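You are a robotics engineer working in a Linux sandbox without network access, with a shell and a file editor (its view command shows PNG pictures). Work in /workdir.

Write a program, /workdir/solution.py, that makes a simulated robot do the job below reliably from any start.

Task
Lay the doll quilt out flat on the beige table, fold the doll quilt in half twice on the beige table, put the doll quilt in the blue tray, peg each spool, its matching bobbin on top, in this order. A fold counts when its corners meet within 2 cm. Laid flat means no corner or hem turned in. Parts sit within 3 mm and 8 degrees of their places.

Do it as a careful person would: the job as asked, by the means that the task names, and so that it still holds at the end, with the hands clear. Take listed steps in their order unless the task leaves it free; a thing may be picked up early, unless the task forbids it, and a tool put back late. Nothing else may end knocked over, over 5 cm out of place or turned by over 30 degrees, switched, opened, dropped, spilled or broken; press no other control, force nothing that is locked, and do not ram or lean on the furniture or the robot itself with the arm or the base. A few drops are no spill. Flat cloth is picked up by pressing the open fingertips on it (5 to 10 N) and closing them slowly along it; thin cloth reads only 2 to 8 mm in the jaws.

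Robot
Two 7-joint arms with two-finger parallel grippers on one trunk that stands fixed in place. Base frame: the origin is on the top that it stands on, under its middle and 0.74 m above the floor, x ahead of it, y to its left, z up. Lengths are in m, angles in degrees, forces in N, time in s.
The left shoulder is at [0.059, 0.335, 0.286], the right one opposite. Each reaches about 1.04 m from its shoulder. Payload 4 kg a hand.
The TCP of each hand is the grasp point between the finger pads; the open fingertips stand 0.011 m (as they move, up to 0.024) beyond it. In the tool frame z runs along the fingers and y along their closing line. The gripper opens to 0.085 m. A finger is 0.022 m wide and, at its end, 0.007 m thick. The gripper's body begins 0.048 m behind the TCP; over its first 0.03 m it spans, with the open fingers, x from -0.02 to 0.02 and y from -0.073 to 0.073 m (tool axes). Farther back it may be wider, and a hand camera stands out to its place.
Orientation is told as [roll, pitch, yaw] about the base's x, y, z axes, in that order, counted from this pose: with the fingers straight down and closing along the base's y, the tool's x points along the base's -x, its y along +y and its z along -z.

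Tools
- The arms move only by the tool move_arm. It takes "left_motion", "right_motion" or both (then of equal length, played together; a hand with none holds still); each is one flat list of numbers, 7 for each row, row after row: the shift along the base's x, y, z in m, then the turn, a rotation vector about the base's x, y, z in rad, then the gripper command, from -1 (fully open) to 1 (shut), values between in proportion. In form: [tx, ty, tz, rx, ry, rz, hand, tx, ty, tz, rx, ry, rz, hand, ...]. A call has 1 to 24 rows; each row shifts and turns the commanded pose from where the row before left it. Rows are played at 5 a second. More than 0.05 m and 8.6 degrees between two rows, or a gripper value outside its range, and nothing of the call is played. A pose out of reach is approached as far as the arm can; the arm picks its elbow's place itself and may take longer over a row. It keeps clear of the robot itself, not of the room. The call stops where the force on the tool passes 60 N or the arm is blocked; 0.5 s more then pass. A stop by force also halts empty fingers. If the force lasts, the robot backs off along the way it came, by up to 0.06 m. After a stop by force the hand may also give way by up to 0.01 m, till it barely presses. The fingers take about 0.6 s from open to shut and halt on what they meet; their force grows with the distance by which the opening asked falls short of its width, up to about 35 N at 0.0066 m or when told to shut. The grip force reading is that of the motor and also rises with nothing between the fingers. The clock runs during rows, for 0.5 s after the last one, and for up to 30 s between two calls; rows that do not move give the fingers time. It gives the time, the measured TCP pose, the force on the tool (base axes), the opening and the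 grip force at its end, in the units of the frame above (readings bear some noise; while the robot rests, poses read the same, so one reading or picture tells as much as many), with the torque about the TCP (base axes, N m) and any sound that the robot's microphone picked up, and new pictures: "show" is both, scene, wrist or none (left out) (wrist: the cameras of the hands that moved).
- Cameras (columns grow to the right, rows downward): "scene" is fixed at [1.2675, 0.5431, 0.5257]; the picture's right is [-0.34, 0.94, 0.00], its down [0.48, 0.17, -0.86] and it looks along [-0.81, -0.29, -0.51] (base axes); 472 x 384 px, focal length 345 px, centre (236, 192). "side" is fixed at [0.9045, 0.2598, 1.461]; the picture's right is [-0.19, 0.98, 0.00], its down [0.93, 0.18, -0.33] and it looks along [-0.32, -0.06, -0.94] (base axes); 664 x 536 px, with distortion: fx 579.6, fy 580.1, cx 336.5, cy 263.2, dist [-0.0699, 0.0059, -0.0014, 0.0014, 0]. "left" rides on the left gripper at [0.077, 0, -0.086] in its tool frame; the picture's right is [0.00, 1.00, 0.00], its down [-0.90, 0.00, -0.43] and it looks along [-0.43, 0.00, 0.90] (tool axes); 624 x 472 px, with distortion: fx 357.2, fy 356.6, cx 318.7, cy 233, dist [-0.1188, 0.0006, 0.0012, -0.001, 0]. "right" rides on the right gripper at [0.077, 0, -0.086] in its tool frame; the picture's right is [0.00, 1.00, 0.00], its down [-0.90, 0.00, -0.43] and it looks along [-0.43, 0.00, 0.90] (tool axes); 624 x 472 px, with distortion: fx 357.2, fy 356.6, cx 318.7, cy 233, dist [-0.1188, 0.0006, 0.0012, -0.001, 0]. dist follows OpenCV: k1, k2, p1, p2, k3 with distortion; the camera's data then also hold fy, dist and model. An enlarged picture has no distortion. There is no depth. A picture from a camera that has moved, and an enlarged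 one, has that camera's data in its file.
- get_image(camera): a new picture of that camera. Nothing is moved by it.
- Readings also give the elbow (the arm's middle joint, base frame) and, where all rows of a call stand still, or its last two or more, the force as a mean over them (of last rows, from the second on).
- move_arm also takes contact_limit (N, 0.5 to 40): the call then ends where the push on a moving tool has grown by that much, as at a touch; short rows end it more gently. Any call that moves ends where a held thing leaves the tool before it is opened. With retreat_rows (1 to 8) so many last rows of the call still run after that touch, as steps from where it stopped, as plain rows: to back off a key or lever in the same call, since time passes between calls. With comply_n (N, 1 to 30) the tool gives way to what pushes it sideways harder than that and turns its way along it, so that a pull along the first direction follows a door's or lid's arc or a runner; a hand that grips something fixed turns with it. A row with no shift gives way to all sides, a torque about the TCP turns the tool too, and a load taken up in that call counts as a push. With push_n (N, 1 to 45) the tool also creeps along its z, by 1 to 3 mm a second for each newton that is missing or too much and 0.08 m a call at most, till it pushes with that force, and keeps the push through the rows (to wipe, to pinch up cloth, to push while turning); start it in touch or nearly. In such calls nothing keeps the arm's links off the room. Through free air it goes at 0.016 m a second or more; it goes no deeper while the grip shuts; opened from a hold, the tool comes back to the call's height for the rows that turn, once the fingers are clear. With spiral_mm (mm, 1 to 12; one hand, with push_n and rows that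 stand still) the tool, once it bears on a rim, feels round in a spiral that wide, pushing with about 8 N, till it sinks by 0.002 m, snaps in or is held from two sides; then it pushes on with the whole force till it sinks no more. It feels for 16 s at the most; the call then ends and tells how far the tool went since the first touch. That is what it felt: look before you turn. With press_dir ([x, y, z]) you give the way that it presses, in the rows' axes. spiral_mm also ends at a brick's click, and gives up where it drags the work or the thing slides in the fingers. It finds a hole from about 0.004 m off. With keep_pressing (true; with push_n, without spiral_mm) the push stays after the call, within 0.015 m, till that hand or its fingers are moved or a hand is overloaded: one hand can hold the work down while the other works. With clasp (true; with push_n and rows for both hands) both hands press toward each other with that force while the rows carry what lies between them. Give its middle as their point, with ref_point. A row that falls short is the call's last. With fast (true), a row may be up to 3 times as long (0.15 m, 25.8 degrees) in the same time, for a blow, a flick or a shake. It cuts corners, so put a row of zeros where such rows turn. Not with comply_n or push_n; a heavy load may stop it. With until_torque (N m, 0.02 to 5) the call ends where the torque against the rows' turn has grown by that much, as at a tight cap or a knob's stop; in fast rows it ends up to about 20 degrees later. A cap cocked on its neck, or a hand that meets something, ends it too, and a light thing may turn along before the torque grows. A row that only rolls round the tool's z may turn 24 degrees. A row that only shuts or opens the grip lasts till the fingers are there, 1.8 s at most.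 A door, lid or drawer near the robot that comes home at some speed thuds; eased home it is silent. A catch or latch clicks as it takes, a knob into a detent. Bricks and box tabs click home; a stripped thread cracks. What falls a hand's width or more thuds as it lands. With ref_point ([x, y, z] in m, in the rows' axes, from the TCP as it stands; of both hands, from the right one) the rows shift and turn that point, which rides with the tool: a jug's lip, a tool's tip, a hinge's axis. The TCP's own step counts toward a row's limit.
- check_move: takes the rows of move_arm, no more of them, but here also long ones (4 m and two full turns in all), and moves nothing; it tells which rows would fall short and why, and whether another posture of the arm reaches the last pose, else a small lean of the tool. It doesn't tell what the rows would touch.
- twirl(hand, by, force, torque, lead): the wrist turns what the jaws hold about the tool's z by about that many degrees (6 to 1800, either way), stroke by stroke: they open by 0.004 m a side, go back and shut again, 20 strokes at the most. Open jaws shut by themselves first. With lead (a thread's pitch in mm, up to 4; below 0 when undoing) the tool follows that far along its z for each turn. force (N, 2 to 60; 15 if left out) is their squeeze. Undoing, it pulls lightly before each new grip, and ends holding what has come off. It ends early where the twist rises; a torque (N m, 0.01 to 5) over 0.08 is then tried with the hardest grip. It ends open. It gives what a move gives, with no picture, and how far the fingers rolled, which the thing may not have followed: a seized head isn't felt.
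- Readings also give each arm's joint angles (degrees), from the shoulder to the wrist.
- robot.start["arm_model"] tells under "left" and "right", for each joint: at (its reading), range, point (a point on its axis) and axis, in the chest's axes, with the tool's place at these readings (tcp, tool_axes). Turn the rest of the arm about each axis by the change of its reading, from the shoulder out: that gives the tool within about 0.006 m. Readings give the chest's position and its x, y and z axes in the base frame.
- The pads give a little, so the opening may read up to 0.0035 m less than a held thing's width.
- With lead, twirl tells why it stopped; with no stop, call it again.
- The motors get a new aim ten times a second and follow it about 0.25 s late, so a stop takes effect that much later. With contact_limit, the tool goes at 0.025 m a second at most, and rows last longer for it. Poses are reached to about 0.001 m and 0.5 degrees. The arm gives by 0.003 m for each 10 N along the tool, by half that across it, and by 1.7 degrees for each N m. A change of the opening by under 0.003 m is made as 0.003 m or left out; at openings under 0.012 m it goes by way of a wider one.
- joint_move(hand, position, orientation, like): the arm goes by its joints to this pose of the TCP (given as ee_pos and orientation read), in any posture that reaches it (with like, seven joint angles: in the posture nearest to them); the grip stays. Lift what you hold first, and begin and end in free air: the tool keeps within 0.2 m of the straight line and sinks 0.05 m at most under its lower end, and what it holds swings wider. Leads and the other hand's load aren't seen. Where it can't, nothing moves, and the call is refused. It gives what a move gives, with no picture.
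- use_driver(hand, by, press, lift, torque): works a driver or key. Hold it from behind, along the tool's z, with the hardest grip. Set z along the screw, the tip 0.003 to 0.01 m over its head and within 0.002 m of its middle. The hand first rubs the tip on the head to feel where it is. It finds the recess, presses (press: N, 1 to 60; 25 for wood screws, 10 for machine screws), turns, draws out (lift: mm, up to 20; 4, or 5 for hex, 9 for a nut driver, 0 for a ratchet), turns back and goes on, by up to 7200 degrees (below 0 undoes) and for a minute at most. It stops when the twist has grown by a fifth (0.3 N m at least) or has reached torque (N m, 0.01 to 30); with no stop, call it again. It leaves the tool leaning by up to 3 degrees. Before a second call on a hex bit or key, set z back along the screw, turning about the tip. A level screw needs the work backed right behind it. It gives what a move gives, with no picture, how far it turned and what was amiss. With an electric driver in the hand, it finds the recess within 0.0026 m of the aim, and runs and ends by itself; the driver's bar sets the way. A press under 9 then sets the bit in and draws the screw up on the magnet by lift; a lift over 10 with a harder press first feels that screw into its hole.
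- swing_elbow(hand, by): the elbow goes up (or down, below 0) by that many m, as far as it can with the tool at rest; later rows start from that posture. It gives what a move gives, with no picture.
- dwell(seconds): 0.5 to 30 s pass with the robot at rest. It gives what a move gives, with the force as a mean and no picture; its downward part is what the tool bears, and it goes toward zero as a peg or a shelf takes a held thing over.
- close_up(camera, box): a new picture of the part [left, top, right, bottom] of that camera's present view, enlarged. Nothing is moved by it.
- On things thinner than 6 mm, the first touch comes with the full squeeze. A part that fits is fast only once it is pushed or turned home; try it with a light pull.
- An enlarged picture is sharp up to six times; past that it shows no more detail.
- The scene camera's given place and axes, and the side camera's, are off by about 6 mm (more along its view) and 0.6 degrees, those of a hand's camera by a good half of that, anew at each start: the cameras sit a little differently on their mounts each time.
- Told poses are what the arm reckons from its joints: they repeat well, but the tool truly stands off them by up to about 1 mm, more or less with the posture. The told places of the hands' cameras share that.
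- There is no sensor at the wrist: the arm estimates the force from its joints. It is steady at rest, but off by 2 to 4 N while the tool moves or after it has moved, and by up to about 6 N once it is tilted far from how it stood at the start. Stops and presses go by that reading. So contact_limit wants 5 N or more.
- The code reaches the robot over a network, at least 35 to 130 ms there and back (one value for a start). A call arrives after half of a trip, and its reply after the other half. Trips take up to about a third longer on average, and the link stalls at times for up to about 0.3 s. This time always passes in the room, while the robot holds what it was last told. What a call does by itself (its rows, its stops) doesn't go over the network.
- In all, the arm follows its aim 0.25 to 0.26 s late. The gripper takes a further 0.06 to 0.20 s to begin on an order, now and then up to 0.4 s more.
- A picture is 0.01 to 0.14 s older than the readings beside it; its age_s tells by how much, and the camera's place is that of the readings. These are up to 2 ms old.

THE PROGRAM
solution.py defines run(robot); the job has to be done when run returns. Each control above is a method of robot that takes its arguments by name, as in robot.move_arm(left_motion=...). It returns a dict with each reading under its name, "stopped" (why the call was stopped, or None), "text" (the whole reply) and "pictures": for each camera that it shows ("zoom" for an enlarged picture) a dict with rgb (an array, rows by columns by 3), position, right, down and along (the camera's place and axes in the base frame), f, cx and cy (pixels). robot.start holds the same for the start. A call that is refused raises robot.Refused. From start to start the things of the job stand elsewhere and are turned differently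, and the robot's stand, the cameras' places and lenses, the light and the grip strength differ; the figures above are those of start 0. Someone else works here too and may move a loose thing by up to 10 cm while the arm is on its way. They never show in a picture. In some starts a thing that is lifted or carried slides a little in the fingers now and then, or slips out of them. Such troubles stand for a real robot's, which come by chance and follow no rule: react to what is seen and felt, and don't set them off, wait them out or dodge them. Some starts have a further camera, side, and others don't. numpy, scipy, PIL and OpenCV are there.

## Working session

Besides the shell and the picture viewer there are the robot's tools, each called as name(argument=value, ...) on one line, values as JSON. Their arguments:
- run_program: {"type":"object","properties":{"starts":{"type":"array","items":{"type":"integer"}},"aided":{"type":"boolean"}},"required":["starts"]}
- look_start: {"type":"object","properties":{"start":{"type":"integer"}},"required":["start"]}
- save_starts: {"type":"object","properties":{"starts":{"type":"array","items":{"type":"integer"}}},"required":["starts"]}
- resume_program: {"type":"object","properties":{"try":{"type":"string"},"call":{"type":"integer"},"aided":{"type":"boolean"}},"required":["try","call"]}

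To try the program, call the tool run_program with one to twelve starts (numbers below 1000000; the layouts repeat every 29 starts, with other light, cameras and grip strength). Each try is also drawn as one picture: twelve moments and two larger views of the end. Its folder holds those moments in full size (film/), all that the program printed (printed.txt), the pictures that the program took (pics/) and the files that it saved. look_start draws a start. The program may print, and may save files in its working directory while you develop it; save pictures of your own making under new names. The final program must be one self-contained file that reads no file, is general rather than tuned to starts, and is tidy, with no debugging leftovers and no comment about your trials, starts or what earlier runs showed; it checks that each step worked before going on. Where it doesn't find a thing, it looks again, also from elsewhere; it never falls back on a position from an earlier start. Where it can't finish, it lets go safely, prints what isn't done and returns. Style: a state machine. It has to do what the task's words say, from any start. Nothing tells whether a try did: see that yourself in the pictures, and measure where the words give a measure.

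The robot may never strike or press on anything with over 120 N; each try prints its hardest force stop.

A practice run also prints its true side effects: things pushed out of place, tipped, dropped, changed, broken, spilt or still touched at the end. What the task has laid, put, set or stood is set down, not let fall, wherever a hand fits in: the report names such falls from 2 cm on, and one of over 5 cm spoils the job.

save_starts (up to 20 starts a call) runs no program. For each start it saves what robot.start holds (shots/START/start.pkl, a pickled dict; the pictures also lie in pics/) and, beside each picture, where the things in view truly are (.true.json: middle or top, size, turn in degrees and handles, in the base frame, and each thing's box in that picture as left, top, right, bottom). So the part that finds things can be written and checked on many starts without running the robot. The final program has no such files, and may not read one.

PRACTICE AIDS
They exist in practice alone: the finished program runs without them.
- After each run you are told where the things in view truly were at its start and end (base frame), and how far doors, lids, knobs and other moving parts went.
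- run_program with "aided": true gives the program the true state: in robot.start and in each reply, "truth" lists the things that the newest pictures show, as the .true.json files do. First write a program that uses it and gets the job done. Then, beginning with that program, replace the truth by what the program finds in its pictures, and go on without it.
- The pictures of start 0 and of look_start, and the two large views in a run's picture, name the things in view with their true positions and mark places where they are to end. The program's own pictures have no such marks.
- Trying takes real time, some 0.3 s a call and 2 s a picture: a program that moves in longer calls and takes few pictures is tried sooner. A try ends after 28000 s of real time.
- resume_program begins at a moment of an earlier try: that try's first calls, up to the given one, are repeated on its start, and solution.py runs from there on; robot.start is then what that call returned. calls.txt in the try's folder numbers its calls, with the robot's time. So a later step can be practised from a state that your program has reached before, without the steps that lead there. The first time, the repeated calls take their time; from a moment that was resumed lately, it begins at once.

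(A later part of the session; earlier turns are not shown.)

View /tmp/m.png

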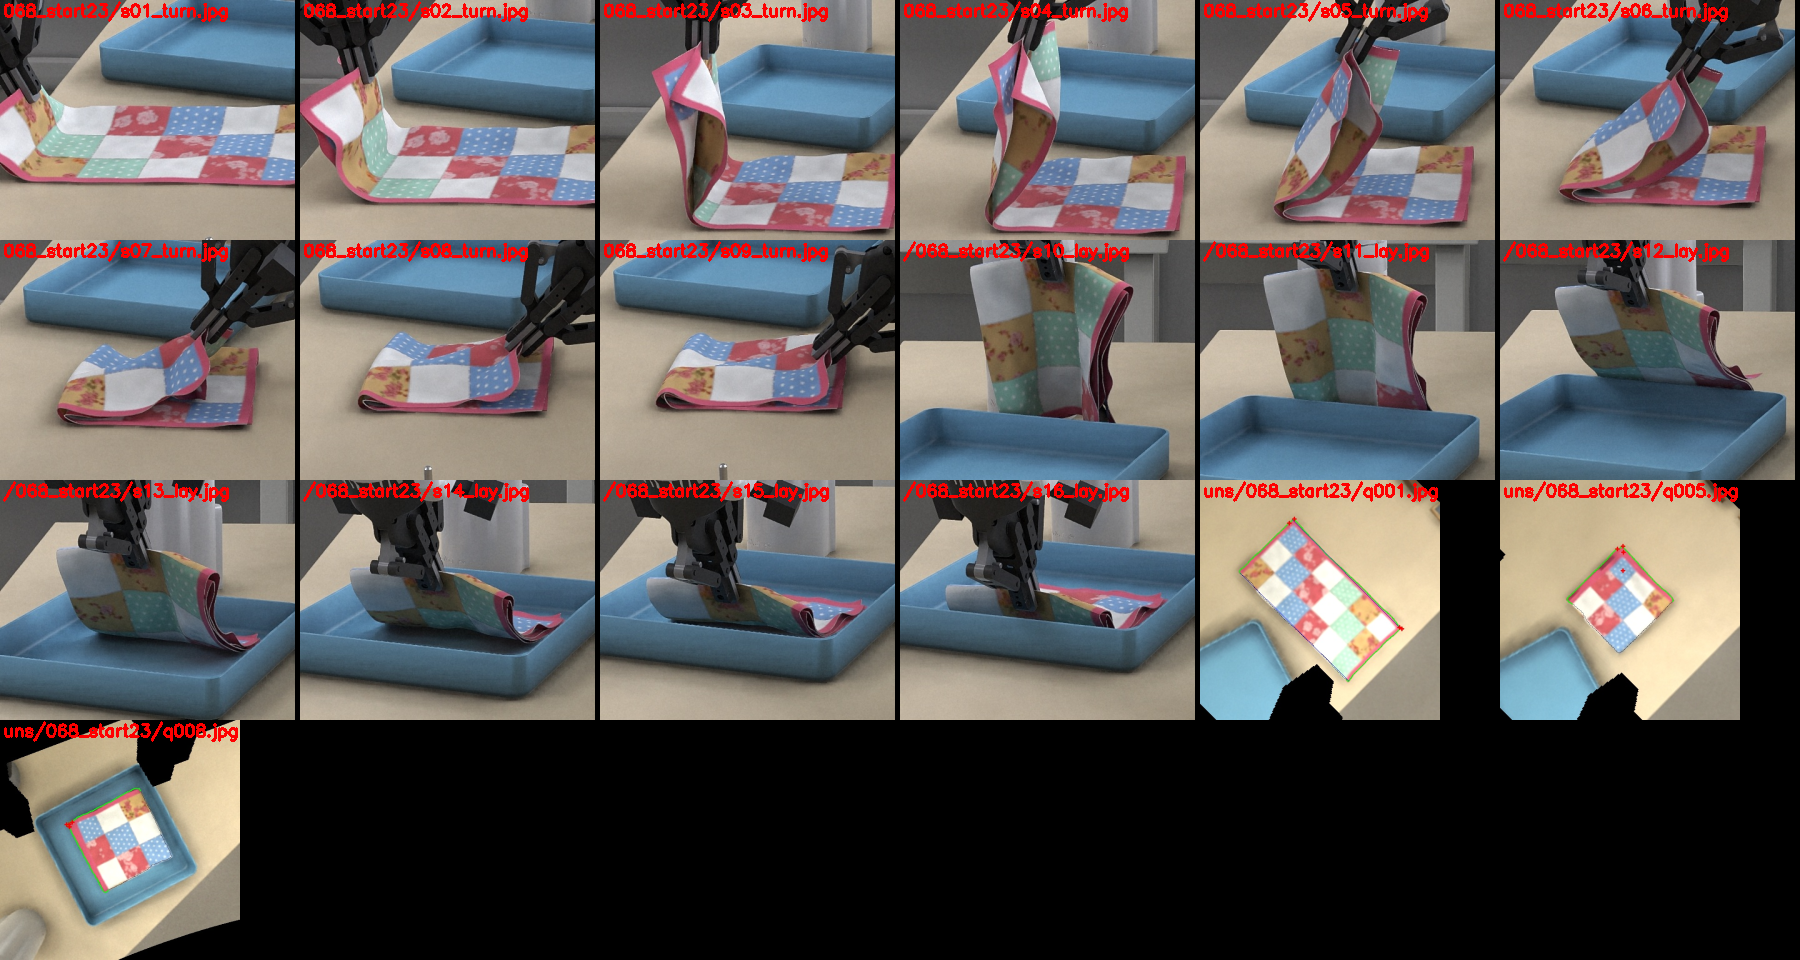

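```bash
cd /workdir && ls && wc -l src/*.py dev/dbg.py && cat src/a_core.py src/h_job.py
```

```text
__pycache__
bak
dev
pics
runs
shots
solution.py
src
start0
view
  295 src/a_core.py
  214 src/b_vision.py
  172 src/c_things.py
  169 src/d_quilt.py
   72 src/e_scene.py
  450 src/f_cloth.py
  286 src/g_parts.py
  223 src/h_job.py
  112 dev/dbg.py
 1993 total
"""Lay out the doll quilt, fold it twice, put it in the tray, then peg the spools and bobbins.

Lengths are in metres and angles in degrees, in the robot's base frame. A hand's pose is its
TCP, a yaw, and a tilt: the level vector along which the fingers lean off straight down. The
hand's camera sits on the side opposite to the yaw's direction.
"""
from contextlib import suppress
from dataclasses import dataclass
from enum import Enum
from itertools import product, takewhile

import cv2
import numpy as np
from scipy import ndimage
from scipy.spatial import cKDTree
from scipy.spatial.transform import Rotation

HANDS = ("left", "right")
SHOULDER = {"left": np.array([0.06, 0.33, 0.286]), "right": np.array([0.06, -0.33, 0.286])}
PARKING = {"left": np.array([0.46, 0.53, 0.25]), "right": np.array([0.46, -0.36, 0.25])}
ROOM_BEHIND = {"left": 0.025, "right": 0.1}
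UPPER_ARM, FOREARM, WRIST_TO_TCP = 0.421, 0.314, 0.309
FULL_GAP = 0.085
CAMERA_IN_TOOL = np.array([0.077, 0.0, -0.086])
CAMERA_PITCH = 25.5
FINGER_OUTLINE = np.array([[0.0081, 0.050, 0.011], [0.0081, 0.043, 0.011],
                           [-0.0115, 0.043, 0.011], [-0.0115, 0.043, -0.015]])

# The table that carries the robot: U runs along it, V across it away from its front edge.
TABLE_YAW = 45.0
U = np.array([np.cos(np.radians(TABLE_YAW)), np.sin(np.radians(TABLE_YAW))])
V = np.array([-U[1], U[0]])
TABLE_U, TABLE_V = (-0.53, 0.89), (-0.464, 0.336)
FRONT_EDGE = -0.476
WALL_ROOM = 0.13
TABLE_RGB = np.array([198.0, 180.0, 143.0])


class Mishap(Exception):
    """A step went wrong; the hands let go and the step is tried afresh."""


# ---------------------------------------------------------------------------- geometry

def norm(v):
    return float(np.linalg.norm(v))


def unit(v):
    return np.asarray(v, float) / max(norm(v), 1e-9)


def heading(v):
    return float(np.degrees(np.arctan2(v[1], v[0])))


def along(angle):
    return np.array([np.cos(np.radians(angle)), np.sin(np.radians(angle))])


def across(v):
    return np.array([-v[1], v[0]])


def wrap(angle):
    return (angle + 180.0) % 360.0 - 180.0


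def at(xy, z):
    return np.array([xy[0], xy[1], z], float)


def on_table(points, margin=0.0):
    u, v = points[..., :2] @ U, points[..., :2] @ V
    return ((u > TABLE_U[0] + margin) & (u < TABLE_U[1] - margin)
            & (v > TABLE_V[0] + margin) & (v < TABLE_V[1] - margin))


@dataclass
class Rect:
    centre: np.ndarray
    angle: float
    size: tuple

    @property
    def axes(self):
        return np.array([along(self.angle), along(self.angle + 90)])

    def distance(self, points):
        """Distance of points from the outline, below zero inside."""
        over = abs((points[..., :2] - self.centre) @ self.axes.T) - np.array(self.size) / 2
        return np.linalg.norm(np.maximum(over, 0), axis=-1) + np.minimum(over.max(-1), 0)

    def grid(self, step):
        a, b = (np.linspace(-s / 2, s / 2, int(s / step) + 2) for s in self.size)
        return self.centre + np.stack(np.meshgrid(a, b), -1).reshape(-1, 2) @ self.axes

    def rim(self, step):
        points = self.grid(step)
        return points[self.distance(points) > -step / 4]


# ---------------------------------------------------------------------------- arms

def tool_axes(yaw, tilt=(0.0, 0.0)):
    lean = Rotation.from_rotvec(np.radians([tilt[1], -tilt[0], 0.0]))
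    return (lean * Rotation.from_euler("z", yaw, degrees=True)).as_matrix() @ np.diag([-1.0, 1.0, -1.0])


def attitude(axes):
    """The yaw and tilt that give these tool axes."""
    tilt = unit(axes[:2, 2]) * np.degrees(np.arccos(np.clip(-axes[2, 2], -1, 1)))
    return heading((tool_axes(0.0) @ tool_axes(0.0, tilt).T @ axes)[:, 1]) - 90, tilt


def leaning(yaw, lean):
    """The tilt that turns the hand about its closing line, bringing the camera over the tips."""
    return -lean * along(yaw)


def easy_yaw(hand, xy):
    """The yaw that leaves the last joint in the middle of its range."""
    return heading(np.asarray(xy)[:2] - SHOULDER[hand][:2]) + 180.0


def in_reach(hand, p, yaw, tilt):
    """Whether the arm takes this pose with its elbow up, room left in its joints, and clear of the wall."""
    fingers = tool_axes(yaw, tilt)[:, 2]
    wrist = p - WRIST_TO_TCP * fingers - SHOULDER[hand]
    far, out = norm(wrist), norm(wrist[:2])
    if not 0.27 < far < 0.712 or out < 0.2 or abs(wrap(yaw - easy_yaw(hand, p))) > 163:
        return False
    if max(p[:2] @ V, (SHOULDER[hand] + wrist)[:2] @ V) > TABLE_V[1] - WALL_ROOM:
        return False
    slope = np.arctan2(wrist[2], out) - np.arccos((far**2 + FOREARM**2 - UPPER_ARM**2) / (2 * far * FOREARM))
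    forearm = at(unit(wrist[:2]) * np.cos(slope), np.sin(slope))
    elbow_out = out - FOREARM * np.cos(slope)
    return bool(forearm @ fingers > np.cos(np.radians(106)) and elbow_out > -ROOM_BEHIND[hand])


def reaching_tilt(hand, p):
    """The least lean, away from the shoulder or toward it, that brings p within reach."""
    yaw = easy_yaw(hand, p)
    for lean in sorted(range(-30, 60), key=abs):
        if in_reach(hand, p, yaw, leaning(yaw, lean)):
            return leaning(yaw, lean)
    return leaning(yaw, 45.0)


def tip_reach(gap):
    """How far the fingertips stand beyond the TCP."""
    return float(np.interp(gap, [0.0, 0.04, 0.06, 0.08, FULL_GAP], [0.0245, 0.024, 0.0205, 0.014, 0.011]))


def hand_boxes(gap):
    """The hand as boxes (middle, half size) in the tool frame; the fingers come first."""
    tip, half = tip_reach(gap), gap / 2
    boxes = []
    for side in (-1, 1):
        boxes += [((0, side * (half + 0.004), tip - 0.007), (0.011, 0.004, 0.007)),
                  ((0, side * (half + 0.008), tip - 0.026), (0.011, 0.008, 0.012)),
                  ((0, side * (half + 0.012), tip - 0.050), (0.018, 0.020, 0.012))]
    boxes += [((0, 0, -0.066), (0.02, 0.052 + half / 2, 0.018)),
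              ((0, 0, -0.19), (0.045, 0.05, 0.11)),
              ((0.072, 0, -0.105), (0.028, 0.045, 0.022))]
    return np.array(boxes, float)


def clearance(p, axes, gap, points):
    """The least distance between the hand in this pose and any of the points."""
    if not len(points):
        return 1.0
    boxes = hand_boxes(gap)
    over = abs(((points - p) @ axes)[:, None] - boxes[:, 0]) - boxes[:, 1]
    return float((np.linalg.norm(np.maximum(over, 0), axis=-1) + np.minimum(over.max(-1), 0)).min())


def grip_command(gap):
    return float(np.clip(1 - 2 * gap / FULL_GAP, -1, 1))


class Arms:
    """Moves the two hands through way points and keeps their latest readings."""

    def __init__(self, robot):
        self.robot = robot
        self.read = robot.start
        self.grip = {h: grip_command(self.gap(h)) for h in HANDS}

    def pos(self, hand):
        return np.array(self.read[hand + "_ee_pos"], float)

    def axes(self, hand):
        turn = Rotation.from_euler("xyz", self.read[hand + "_orientation"], degrees=True)
        return turn.as_matrix() @ tool_axes(0.0)

    def gap(self, hand):
        return self.read[hand + "_finger_gap"]

    def joints(self, hand):
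        return self.read[hand + "_joint angles"]

    def pose(self, hand):
        """[x, y, z, yaw, tilt x, tilt y], the yaw counted as the last joint is wound."""
        p, (yaw, tilt) = self.pos(hand), attitude(self.axes(hand))
        wound = easy_yaw(hand, p) + self.joints(hand)[6] * (-1 if hand == "left" else 1)
        return np.array([*p, wound + wrap(yaw - wound), *tilt])

    def play(self, rows, may_stop=False, **options):
        """Plays rows for one hand or both; tells whether they were cut short."""
        for first in range(0, len(next(iter(rows.values()))), 24):
            part = {h: np.array(r[first:first + 24], float) for h, r in rows.items()}
            self.read = self.robot.move_arm(**{h + "_motion": r.ravel().tolist() for h, r in part.items()}, **options)
            self.grip.update({h: r[-1, 6] for h, r in part.items()})
            if self.read["stopped"]:
                if may_stop or "contact_limit" in options:
                    return True
                raise Mishap(self.read["stopped"])
        return False

    def move(self, ways, step=0.045, **options):
        """Takes hands through way points: dicts with any of p, yaw, tilt and gap.

        What a way point leaves out stays as it is; the tilt "reach" is the least that serves.
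        """
        now = {h: self.pose(h) for h in ways}
        axes = {h: self.axes(h) for h in ways}
        grip = dict(self.grip)
        rows = {h: [] for h in ways}
        for leg in zip(*ways.values()):
            change, count = {}, 1
            for hand, way in zip(ways, leg):
                p = np.array(way.get("p", now[hand][:3]), float)
                middle = easy_yaw(hand, p)
                yaw = middle + wrap(way["yaw"] - middle) if "yaw" in way else now[hand][3]
                tilt = way.get("tilt", now[hand][4:])
                tilt = reaching_tilt(hand, p) if isinstance(tilt, str) else tilt
                change[hand] = np.array([*p, yaw, *tilt]) - now[hand]
                if "gap" in way:
                    grip[hand] = grip_command(way["gap"])
                count = max(count, int(np.ceil(norm(change[hand][:3]) / step - 1e-6)),
                            int(np.ceil(norm(change[hand][3:]) / 7.7)))
            for hand in ways:
                for _ in range(count):
                    now[hand] = now[hand] + change[hand] / count
                    turned = tool_axes(now[hand][3], now[hand][4:])
                    turn = Rotation.from_matrix(turned @ axes[hand].T).as_rotvec()
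                    rows[hand].append([*change[hand][:3] / count, *turn, grip[hand]])
                    axes[hand] = turned
        stopped = self.play(rows, **options)
        for hand in ways:
            if not stopped and not options.get("may_stop") and norm(self.pos(hand) - now[hand][:3]) > 0.02:
                log('   SHORT', hand, self.pos(hand), now[hand].round(3), self.joints(hand), self.read['text'][:400])  #DBG
                raise Mishap("the %s hand falls short" % hand)
        return stopped

    def go(self, hand, *ways, **options):
        return self.move({hand: ways}, **options)

    def travel(self, hand, p, yaw, tilt, height=0.15, **way):
        """Goes to a pose by rising first, swinging round the shoulder no lower than height, then sinking."""
        start, ways = self.pose(hand), []
        if norm(start[:2] - p[:2]) > 0.02 and start[2] < height - 0.01:
            start[2] = height
            ways.append(dict(p=start[:3]))
        middle = easy_yaw(hand, p)
        end = np.array([*p[:2], max(p[2], height), middle + wrap(yaw - middle), *tilt])
        radii = [norm(q[:2] - SHOULDER[hand][:2]) for q in (start, end)]
        for t in np.linspace(0, 1, 2 + int(abs(middle - easy_yaw(hand, start)) / 20))[1:]:
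            q = start + t * (end - start)
            q[:2] = SHOULDER[hand][:2] + unit(q[:2] - SHOULDER[hand][:2]) * np.interp(t, [0, 1], radii)
            ways.append(dict(p=q[:3], yaw=q[3], tilt=q[4:], **way))
        if p[2] < height:
            ways.append(dict(p=p))
        self.go(hand, *ways)

    def park(self, hand):
        """Takes a hand out of the other one's way and out of its pictures."""
        p = PARKING[hand]
        if norm(self.pos(hand) - p) > 0.08:
            self.travel(hand, p, TABLE_YAW + 180, (0.0, 0.0), gap=FULL_GAP)
        self.straighten(hand)

    def straighten(self, hand):
        """Brings the elbow back up over the line from shoulder to hand where it has strayed. For free air only."""
        joints, p = self.joints(hand), self.pos(hand)
        if abs(joints[2]) > 40:
            swing = heading(p - SHOULDER[hand]) * (-1 if hand == "left" else 1)
            with suppress(self.robot.Refused):
                self.read = self.robot.joint_move(hand=hand, position=p.tolist(), orientation=self.read[hand + "_orientation"],
                                                  like=[swing, 20, 0, joints[3], 0, 60, joints[6]])
            log('straighten', hand, joints, self.joints(hand), (self.pos(hand) - p).round(4))  #DBG

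    def set_gap(self, hands, gap):
        self.move({h: [dict(gap=gap)] * 3 for h in hands})


# ---------------------------------------------------------------------------- the job

class State(Enum):
    SURVEY = "find everything on the table"
    CLEAR = "clear the work area"
    FLATTEN = "lay the quilt out flat"
    FOLD_ONCE = "fold the quilt in half"
    FOLD_TWICE = "fold the quilt in half again"
    STOW = "put the quilt in the tray"
    CHECK_TRAY = "see that the quilt lies folded in the tray"
    PEG = "peg the spools and bobbins"
    CHECK_PEGS = "see that the spools and bobbins sit on their pegs"
    DONE = "nothing"


TRIES = {State.SURVEY: 12, State.CLEAR: 30, State.FLATTEN: 45, State.FOLD_ONCE: 14, State.FOLD_TWICE: 14,
         State.STOW: 14, State.CHECK_TRAY: 10, State.PEG: 30, State.CHECK_PEGS: 40}
PART_KEYS = [(colour, kind) for colour in ("orange", "teal") for kind in ("spool", "bobbin")]
SURVEY_SPOTS = [u * U + v * V for u, v in ((0.67, -0.27), (0.48, -0.22), (0.16, -0.2), (0.66, 0.08), (0.76, -0.36), (0.34, -0.1))]


class Job:
    """The state machine. Each state looks first, does one step and names the next state."""

    def __init__(self, robot):
        self.robot = robot
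        self.arms = Arms(robot)
        self.eyes = Eyes(self.arms)
        self.scene = Scene()
        self.cloth = QuiltHandler(self.arms, self.eyes, self.scene)
        self.parts = PartHandler(self.arms, self.eyes, self.scene)
        self.moves = []

    def run(self, state=State.SURVEY):
        tries = dict(TRIES)
        while state is not State.DONE and tries[state] > 0:
            tries[state] -= 1
            enter(state)  #DBG
            try:
                state = getattr(self, state.name.lower())()
            except (Mishap, self.robot.Refused) as mishap:
                print("%s: %s" % (state.value, mishap))
                log('MISHAP', mishap)  #DBG
                self.recover()
        self.withdraw()
        if state is not State.DONE:
            states = list(State)
            print("Not done: " + "; ".join(s.value for s in states[states.index(state):-1]))

    def recover(self):
        """Puts down whatever the hands hold, so that the step can begin afresh."""
        for _ in range(3):
            try:
                if self.parts.hold:
                    self.parts.check_grip()
                    self.parts.set_down(self.parts.free_spot(self.arms.pos(PartHandler.HAND)))
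                self.cloth.put_down()
                return
            except (Mishap, self.robot.Refused):
                continue
        self.parts.hold = None

    def withdraw(self):
        for hand in HANDS:
            with suppress(Mishap, self.robot.Refused):
                self.arms.park(hand)

    def missing_parts(self):
        return [key for key in PART_KEYS if key not in self.scene.parts and key not in self.scene.pegged]

    def search(self, spots, enough):
        """Looks down on spot after spot, noting what shows, till there is enough."""
        scene = self.scene
        self.arms.park("right")
        for spot in spots:
            if enough():
                return
            view = self.eyes.look_down("left", spot, 0.44, TABLE_YAW + 180 if spot @ U > 0.4 else None)
            scene.note_furniture(view)
            quilt = find_quilt([view], spot, scene)
            if quilt is not None and (scene.quilt is None or not len(quilt.hidden)):
                scene.quilt = quilt
            for part in find_parts(view, spot, 0.3):
                key = part.colour, part.kind
                doubtful = not part.upright and (key in scene.parts or quilt is not None and quilt.covers(part.top))
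                if part.colour and key not in scene.pegged and not doubtful and not (key in scene.parts and scene.parts[key].upright):
                    scene.parts[key] = part
                    log('part', part, true_top(key))  #DBG

    def survey(self):
        scene = self.scene
        self.search(SURVEY_SPOTS, lambda: scene.tray and scene.stand and scene.quilt and not self.missing_parts())
        return State.CLEAR if scene.tray and scene.stand else State.SURVEY

    def in_the_way(self):
        """The parts that the quilt could sweep away or come to lie on."""
        area, quilt = self.cloth.area, self.scene.quilt
        swept = Rect(area.centre, area.angle, (QUILT_SIDE, 2 * QUILT_SIDE))
        keys = []
        for key, part in self.scene.parts.items():
            margin = 0.05 if part.kind == "spool" else 0.033
            beside = quilt is not None and np.linalg.norm(quilt.outline - part.top[:2], axis=1).min() < margin
            if beside or swept.distance(part.top) < margin:
                keys.append(key)
        return swept, keys

    def clear(self):
        self.cloth.area = self.scene.work_area()
        log('area', self.cloth.area.centre @ U, self.cloth.area.centre @ V, self.cloth.area.angle)  #DBG
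        self.search(SURVEY_SPOTS, lambda: not self.missing_parts())
        swept, keys = self.in_the_way()
        if not keys:
            return State.FLATTEN
        spot = self.parts.free_spot(self.scene.parts[keys[0]].top, swept)
        self.parts.pick(keys[0], spot)
        self.parts.set_down(spot)
        return State.CLEAR

    def flatten(self):
        quilt = self.cloth.look()
        if quilt.flat and self.cloth.first_fold_pinches(quilt):
            return State.FOLD_ONCE
        self.cloth.area = self.scene.work_area()
        for name, move in self.flattening_moves(quilt):
            self.moves.append(name)
            if move():
                break
        return State.FLATTEN

    def since(self, *names):
        """The flattening moves tried since the last one of these names."""
        return list(takewhile(lambda name: name not in names, reversed(self.moves)))

    def flattening_moves(self, quilt):
        """The moves that could help, the gentlest first; those that were just tried in vain are left out."""
        cloth = self.cloth
        lying = self.since("spread", "turn over", "drape")
        lifts = self.since("drape").count("spread")
        hems = [edge for edge in quilt.edges if edge.hem > 0.6]
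        if quilt.share > 0.92 and "smooth" in lying and quilt.corner_gaps.max() > CORNER_GAP:
            if lying.count("wipe") < 1 + (len(lying) > 2):
                yield "wipe", lambda: cloth.wipe_out(quilt)
            if quilt.corner_gaps.max() < 0.025 and quilt.is_hem.mean() > 0.93:
                yield "turn over", lambda: cloth.spread(quilt, hems, turn_over=True)
        if self.moves[-1:] != ["turn over"] and lying.count("smooth") < np.searchsorted([0.74, 0.88, 0.92], quilt.share):
            yield "smooth", lambda: cloth.smooth(quilt)
        if lifts < (8 if quilt.share > 0.6 else 4):
            yield "spread", lambda: cloth.spread(quilt, quilt.edges if lifts < 2 else hems)
        yield "drape", lambda: cloth.drape(quilt, skip=self.moves.count("drape") // 2 % 3)

    def seen_quilt(self):
        """The quilt as it lies now, looked at again unless it was left alone since the last look."""
        return self.scene.quilt if self.cloth.untouched else self.cloth.look()

    def fold_once(self):
        self.moves = []
        quilt = self.seen_quilt()
        if not (quilt.flat and self.cloth.first_fold_pinches(quilt)):
            return State.FLATTEN
        self.cloth.fold_once(quilt)
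        return State.FOLD_TWICE

    def fold_twice(self):
        quilt = self.cloth.look()
        if not quilt.folded(1):
            return State.FLATTEN
        if not self.cloth.lined_up(quilt):
            self.cloth.line_up(quilt)
            return State.FOLD_TWICE
        self.cloth.fold_twice(quilt)
        return State.STOW

    def stow(self):
        self.scene.note_furniture(self.eyes.look_down("right", self.scene.tray.centre + 0.07 * U, 0.42, TABLE_YAW + 180))
        quilt = self.cloth.look()
        if not quilt.folded(2):
            return State.FLATTEN
        if not self.cloth.lined_up(quilt):
            self.cloth.line_up(quilt)
            return State.STOW
        self.cloth.stow(quilt)
        return State.CHECK_TRAY

    def check_tray(self):
        self.arms.park("right")
        view = self.eyes.look_down("left", self.scene.tray.centre + 0.04 * V, 0.4)
        self.scene.note_furniture(view)
        self.scene.quilt = find_quilt([view], self.scene.tray.centre, self.scene)
        show(self.scene.quilt)  #DBG
        return State.PEG

    def peg(self):
        scene, parts = self.scene, self.parts
        key = next(key for key in PART_KEYS if key not in scene.pegged)
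        self.search(SURVEY_SPOTS, lambda: key in scene.parts)
        if key not in scene.parts:
            raise Mishap("the %s %s doesn't show" % key)
        if not scene.parts[key].upright:
            parts.stand_up(key, parts.free_spot(self.cloth.area.centre))
            return State.PEG
        index = PART_KEYS.index(key) // 2
        parts.pick(key, peg_places(scene.stand)[index])
        if parts.hold.part.upright and parts.peg(index):
            scene.pegged[key] = index
        else:
            parts.set_down(parts.free_spot(self.cloth.area.centre + 0.1 * U))
        return State.CHECK_PEGS

    def check_pegs(self):
        """Looks at the pile that was last added to, and at both once they are complete."""
        pegged = self.scene.pegged
        keys = [key for key in pegged if key[1] == "bobbin"] if len(pegged) == len(PART_KEYS) else list(pegged)[-1:]
        for key in keys:
            if not self.parts.seated(key, pegged[key]):
                print("the %s %s doesn't sit on its peg" % key)
                del pegged[key]
        return State.DONE if len(pegged) == len(PART_KEYS) else State.PEG


def run(robot):
    Job(robot).run()
```

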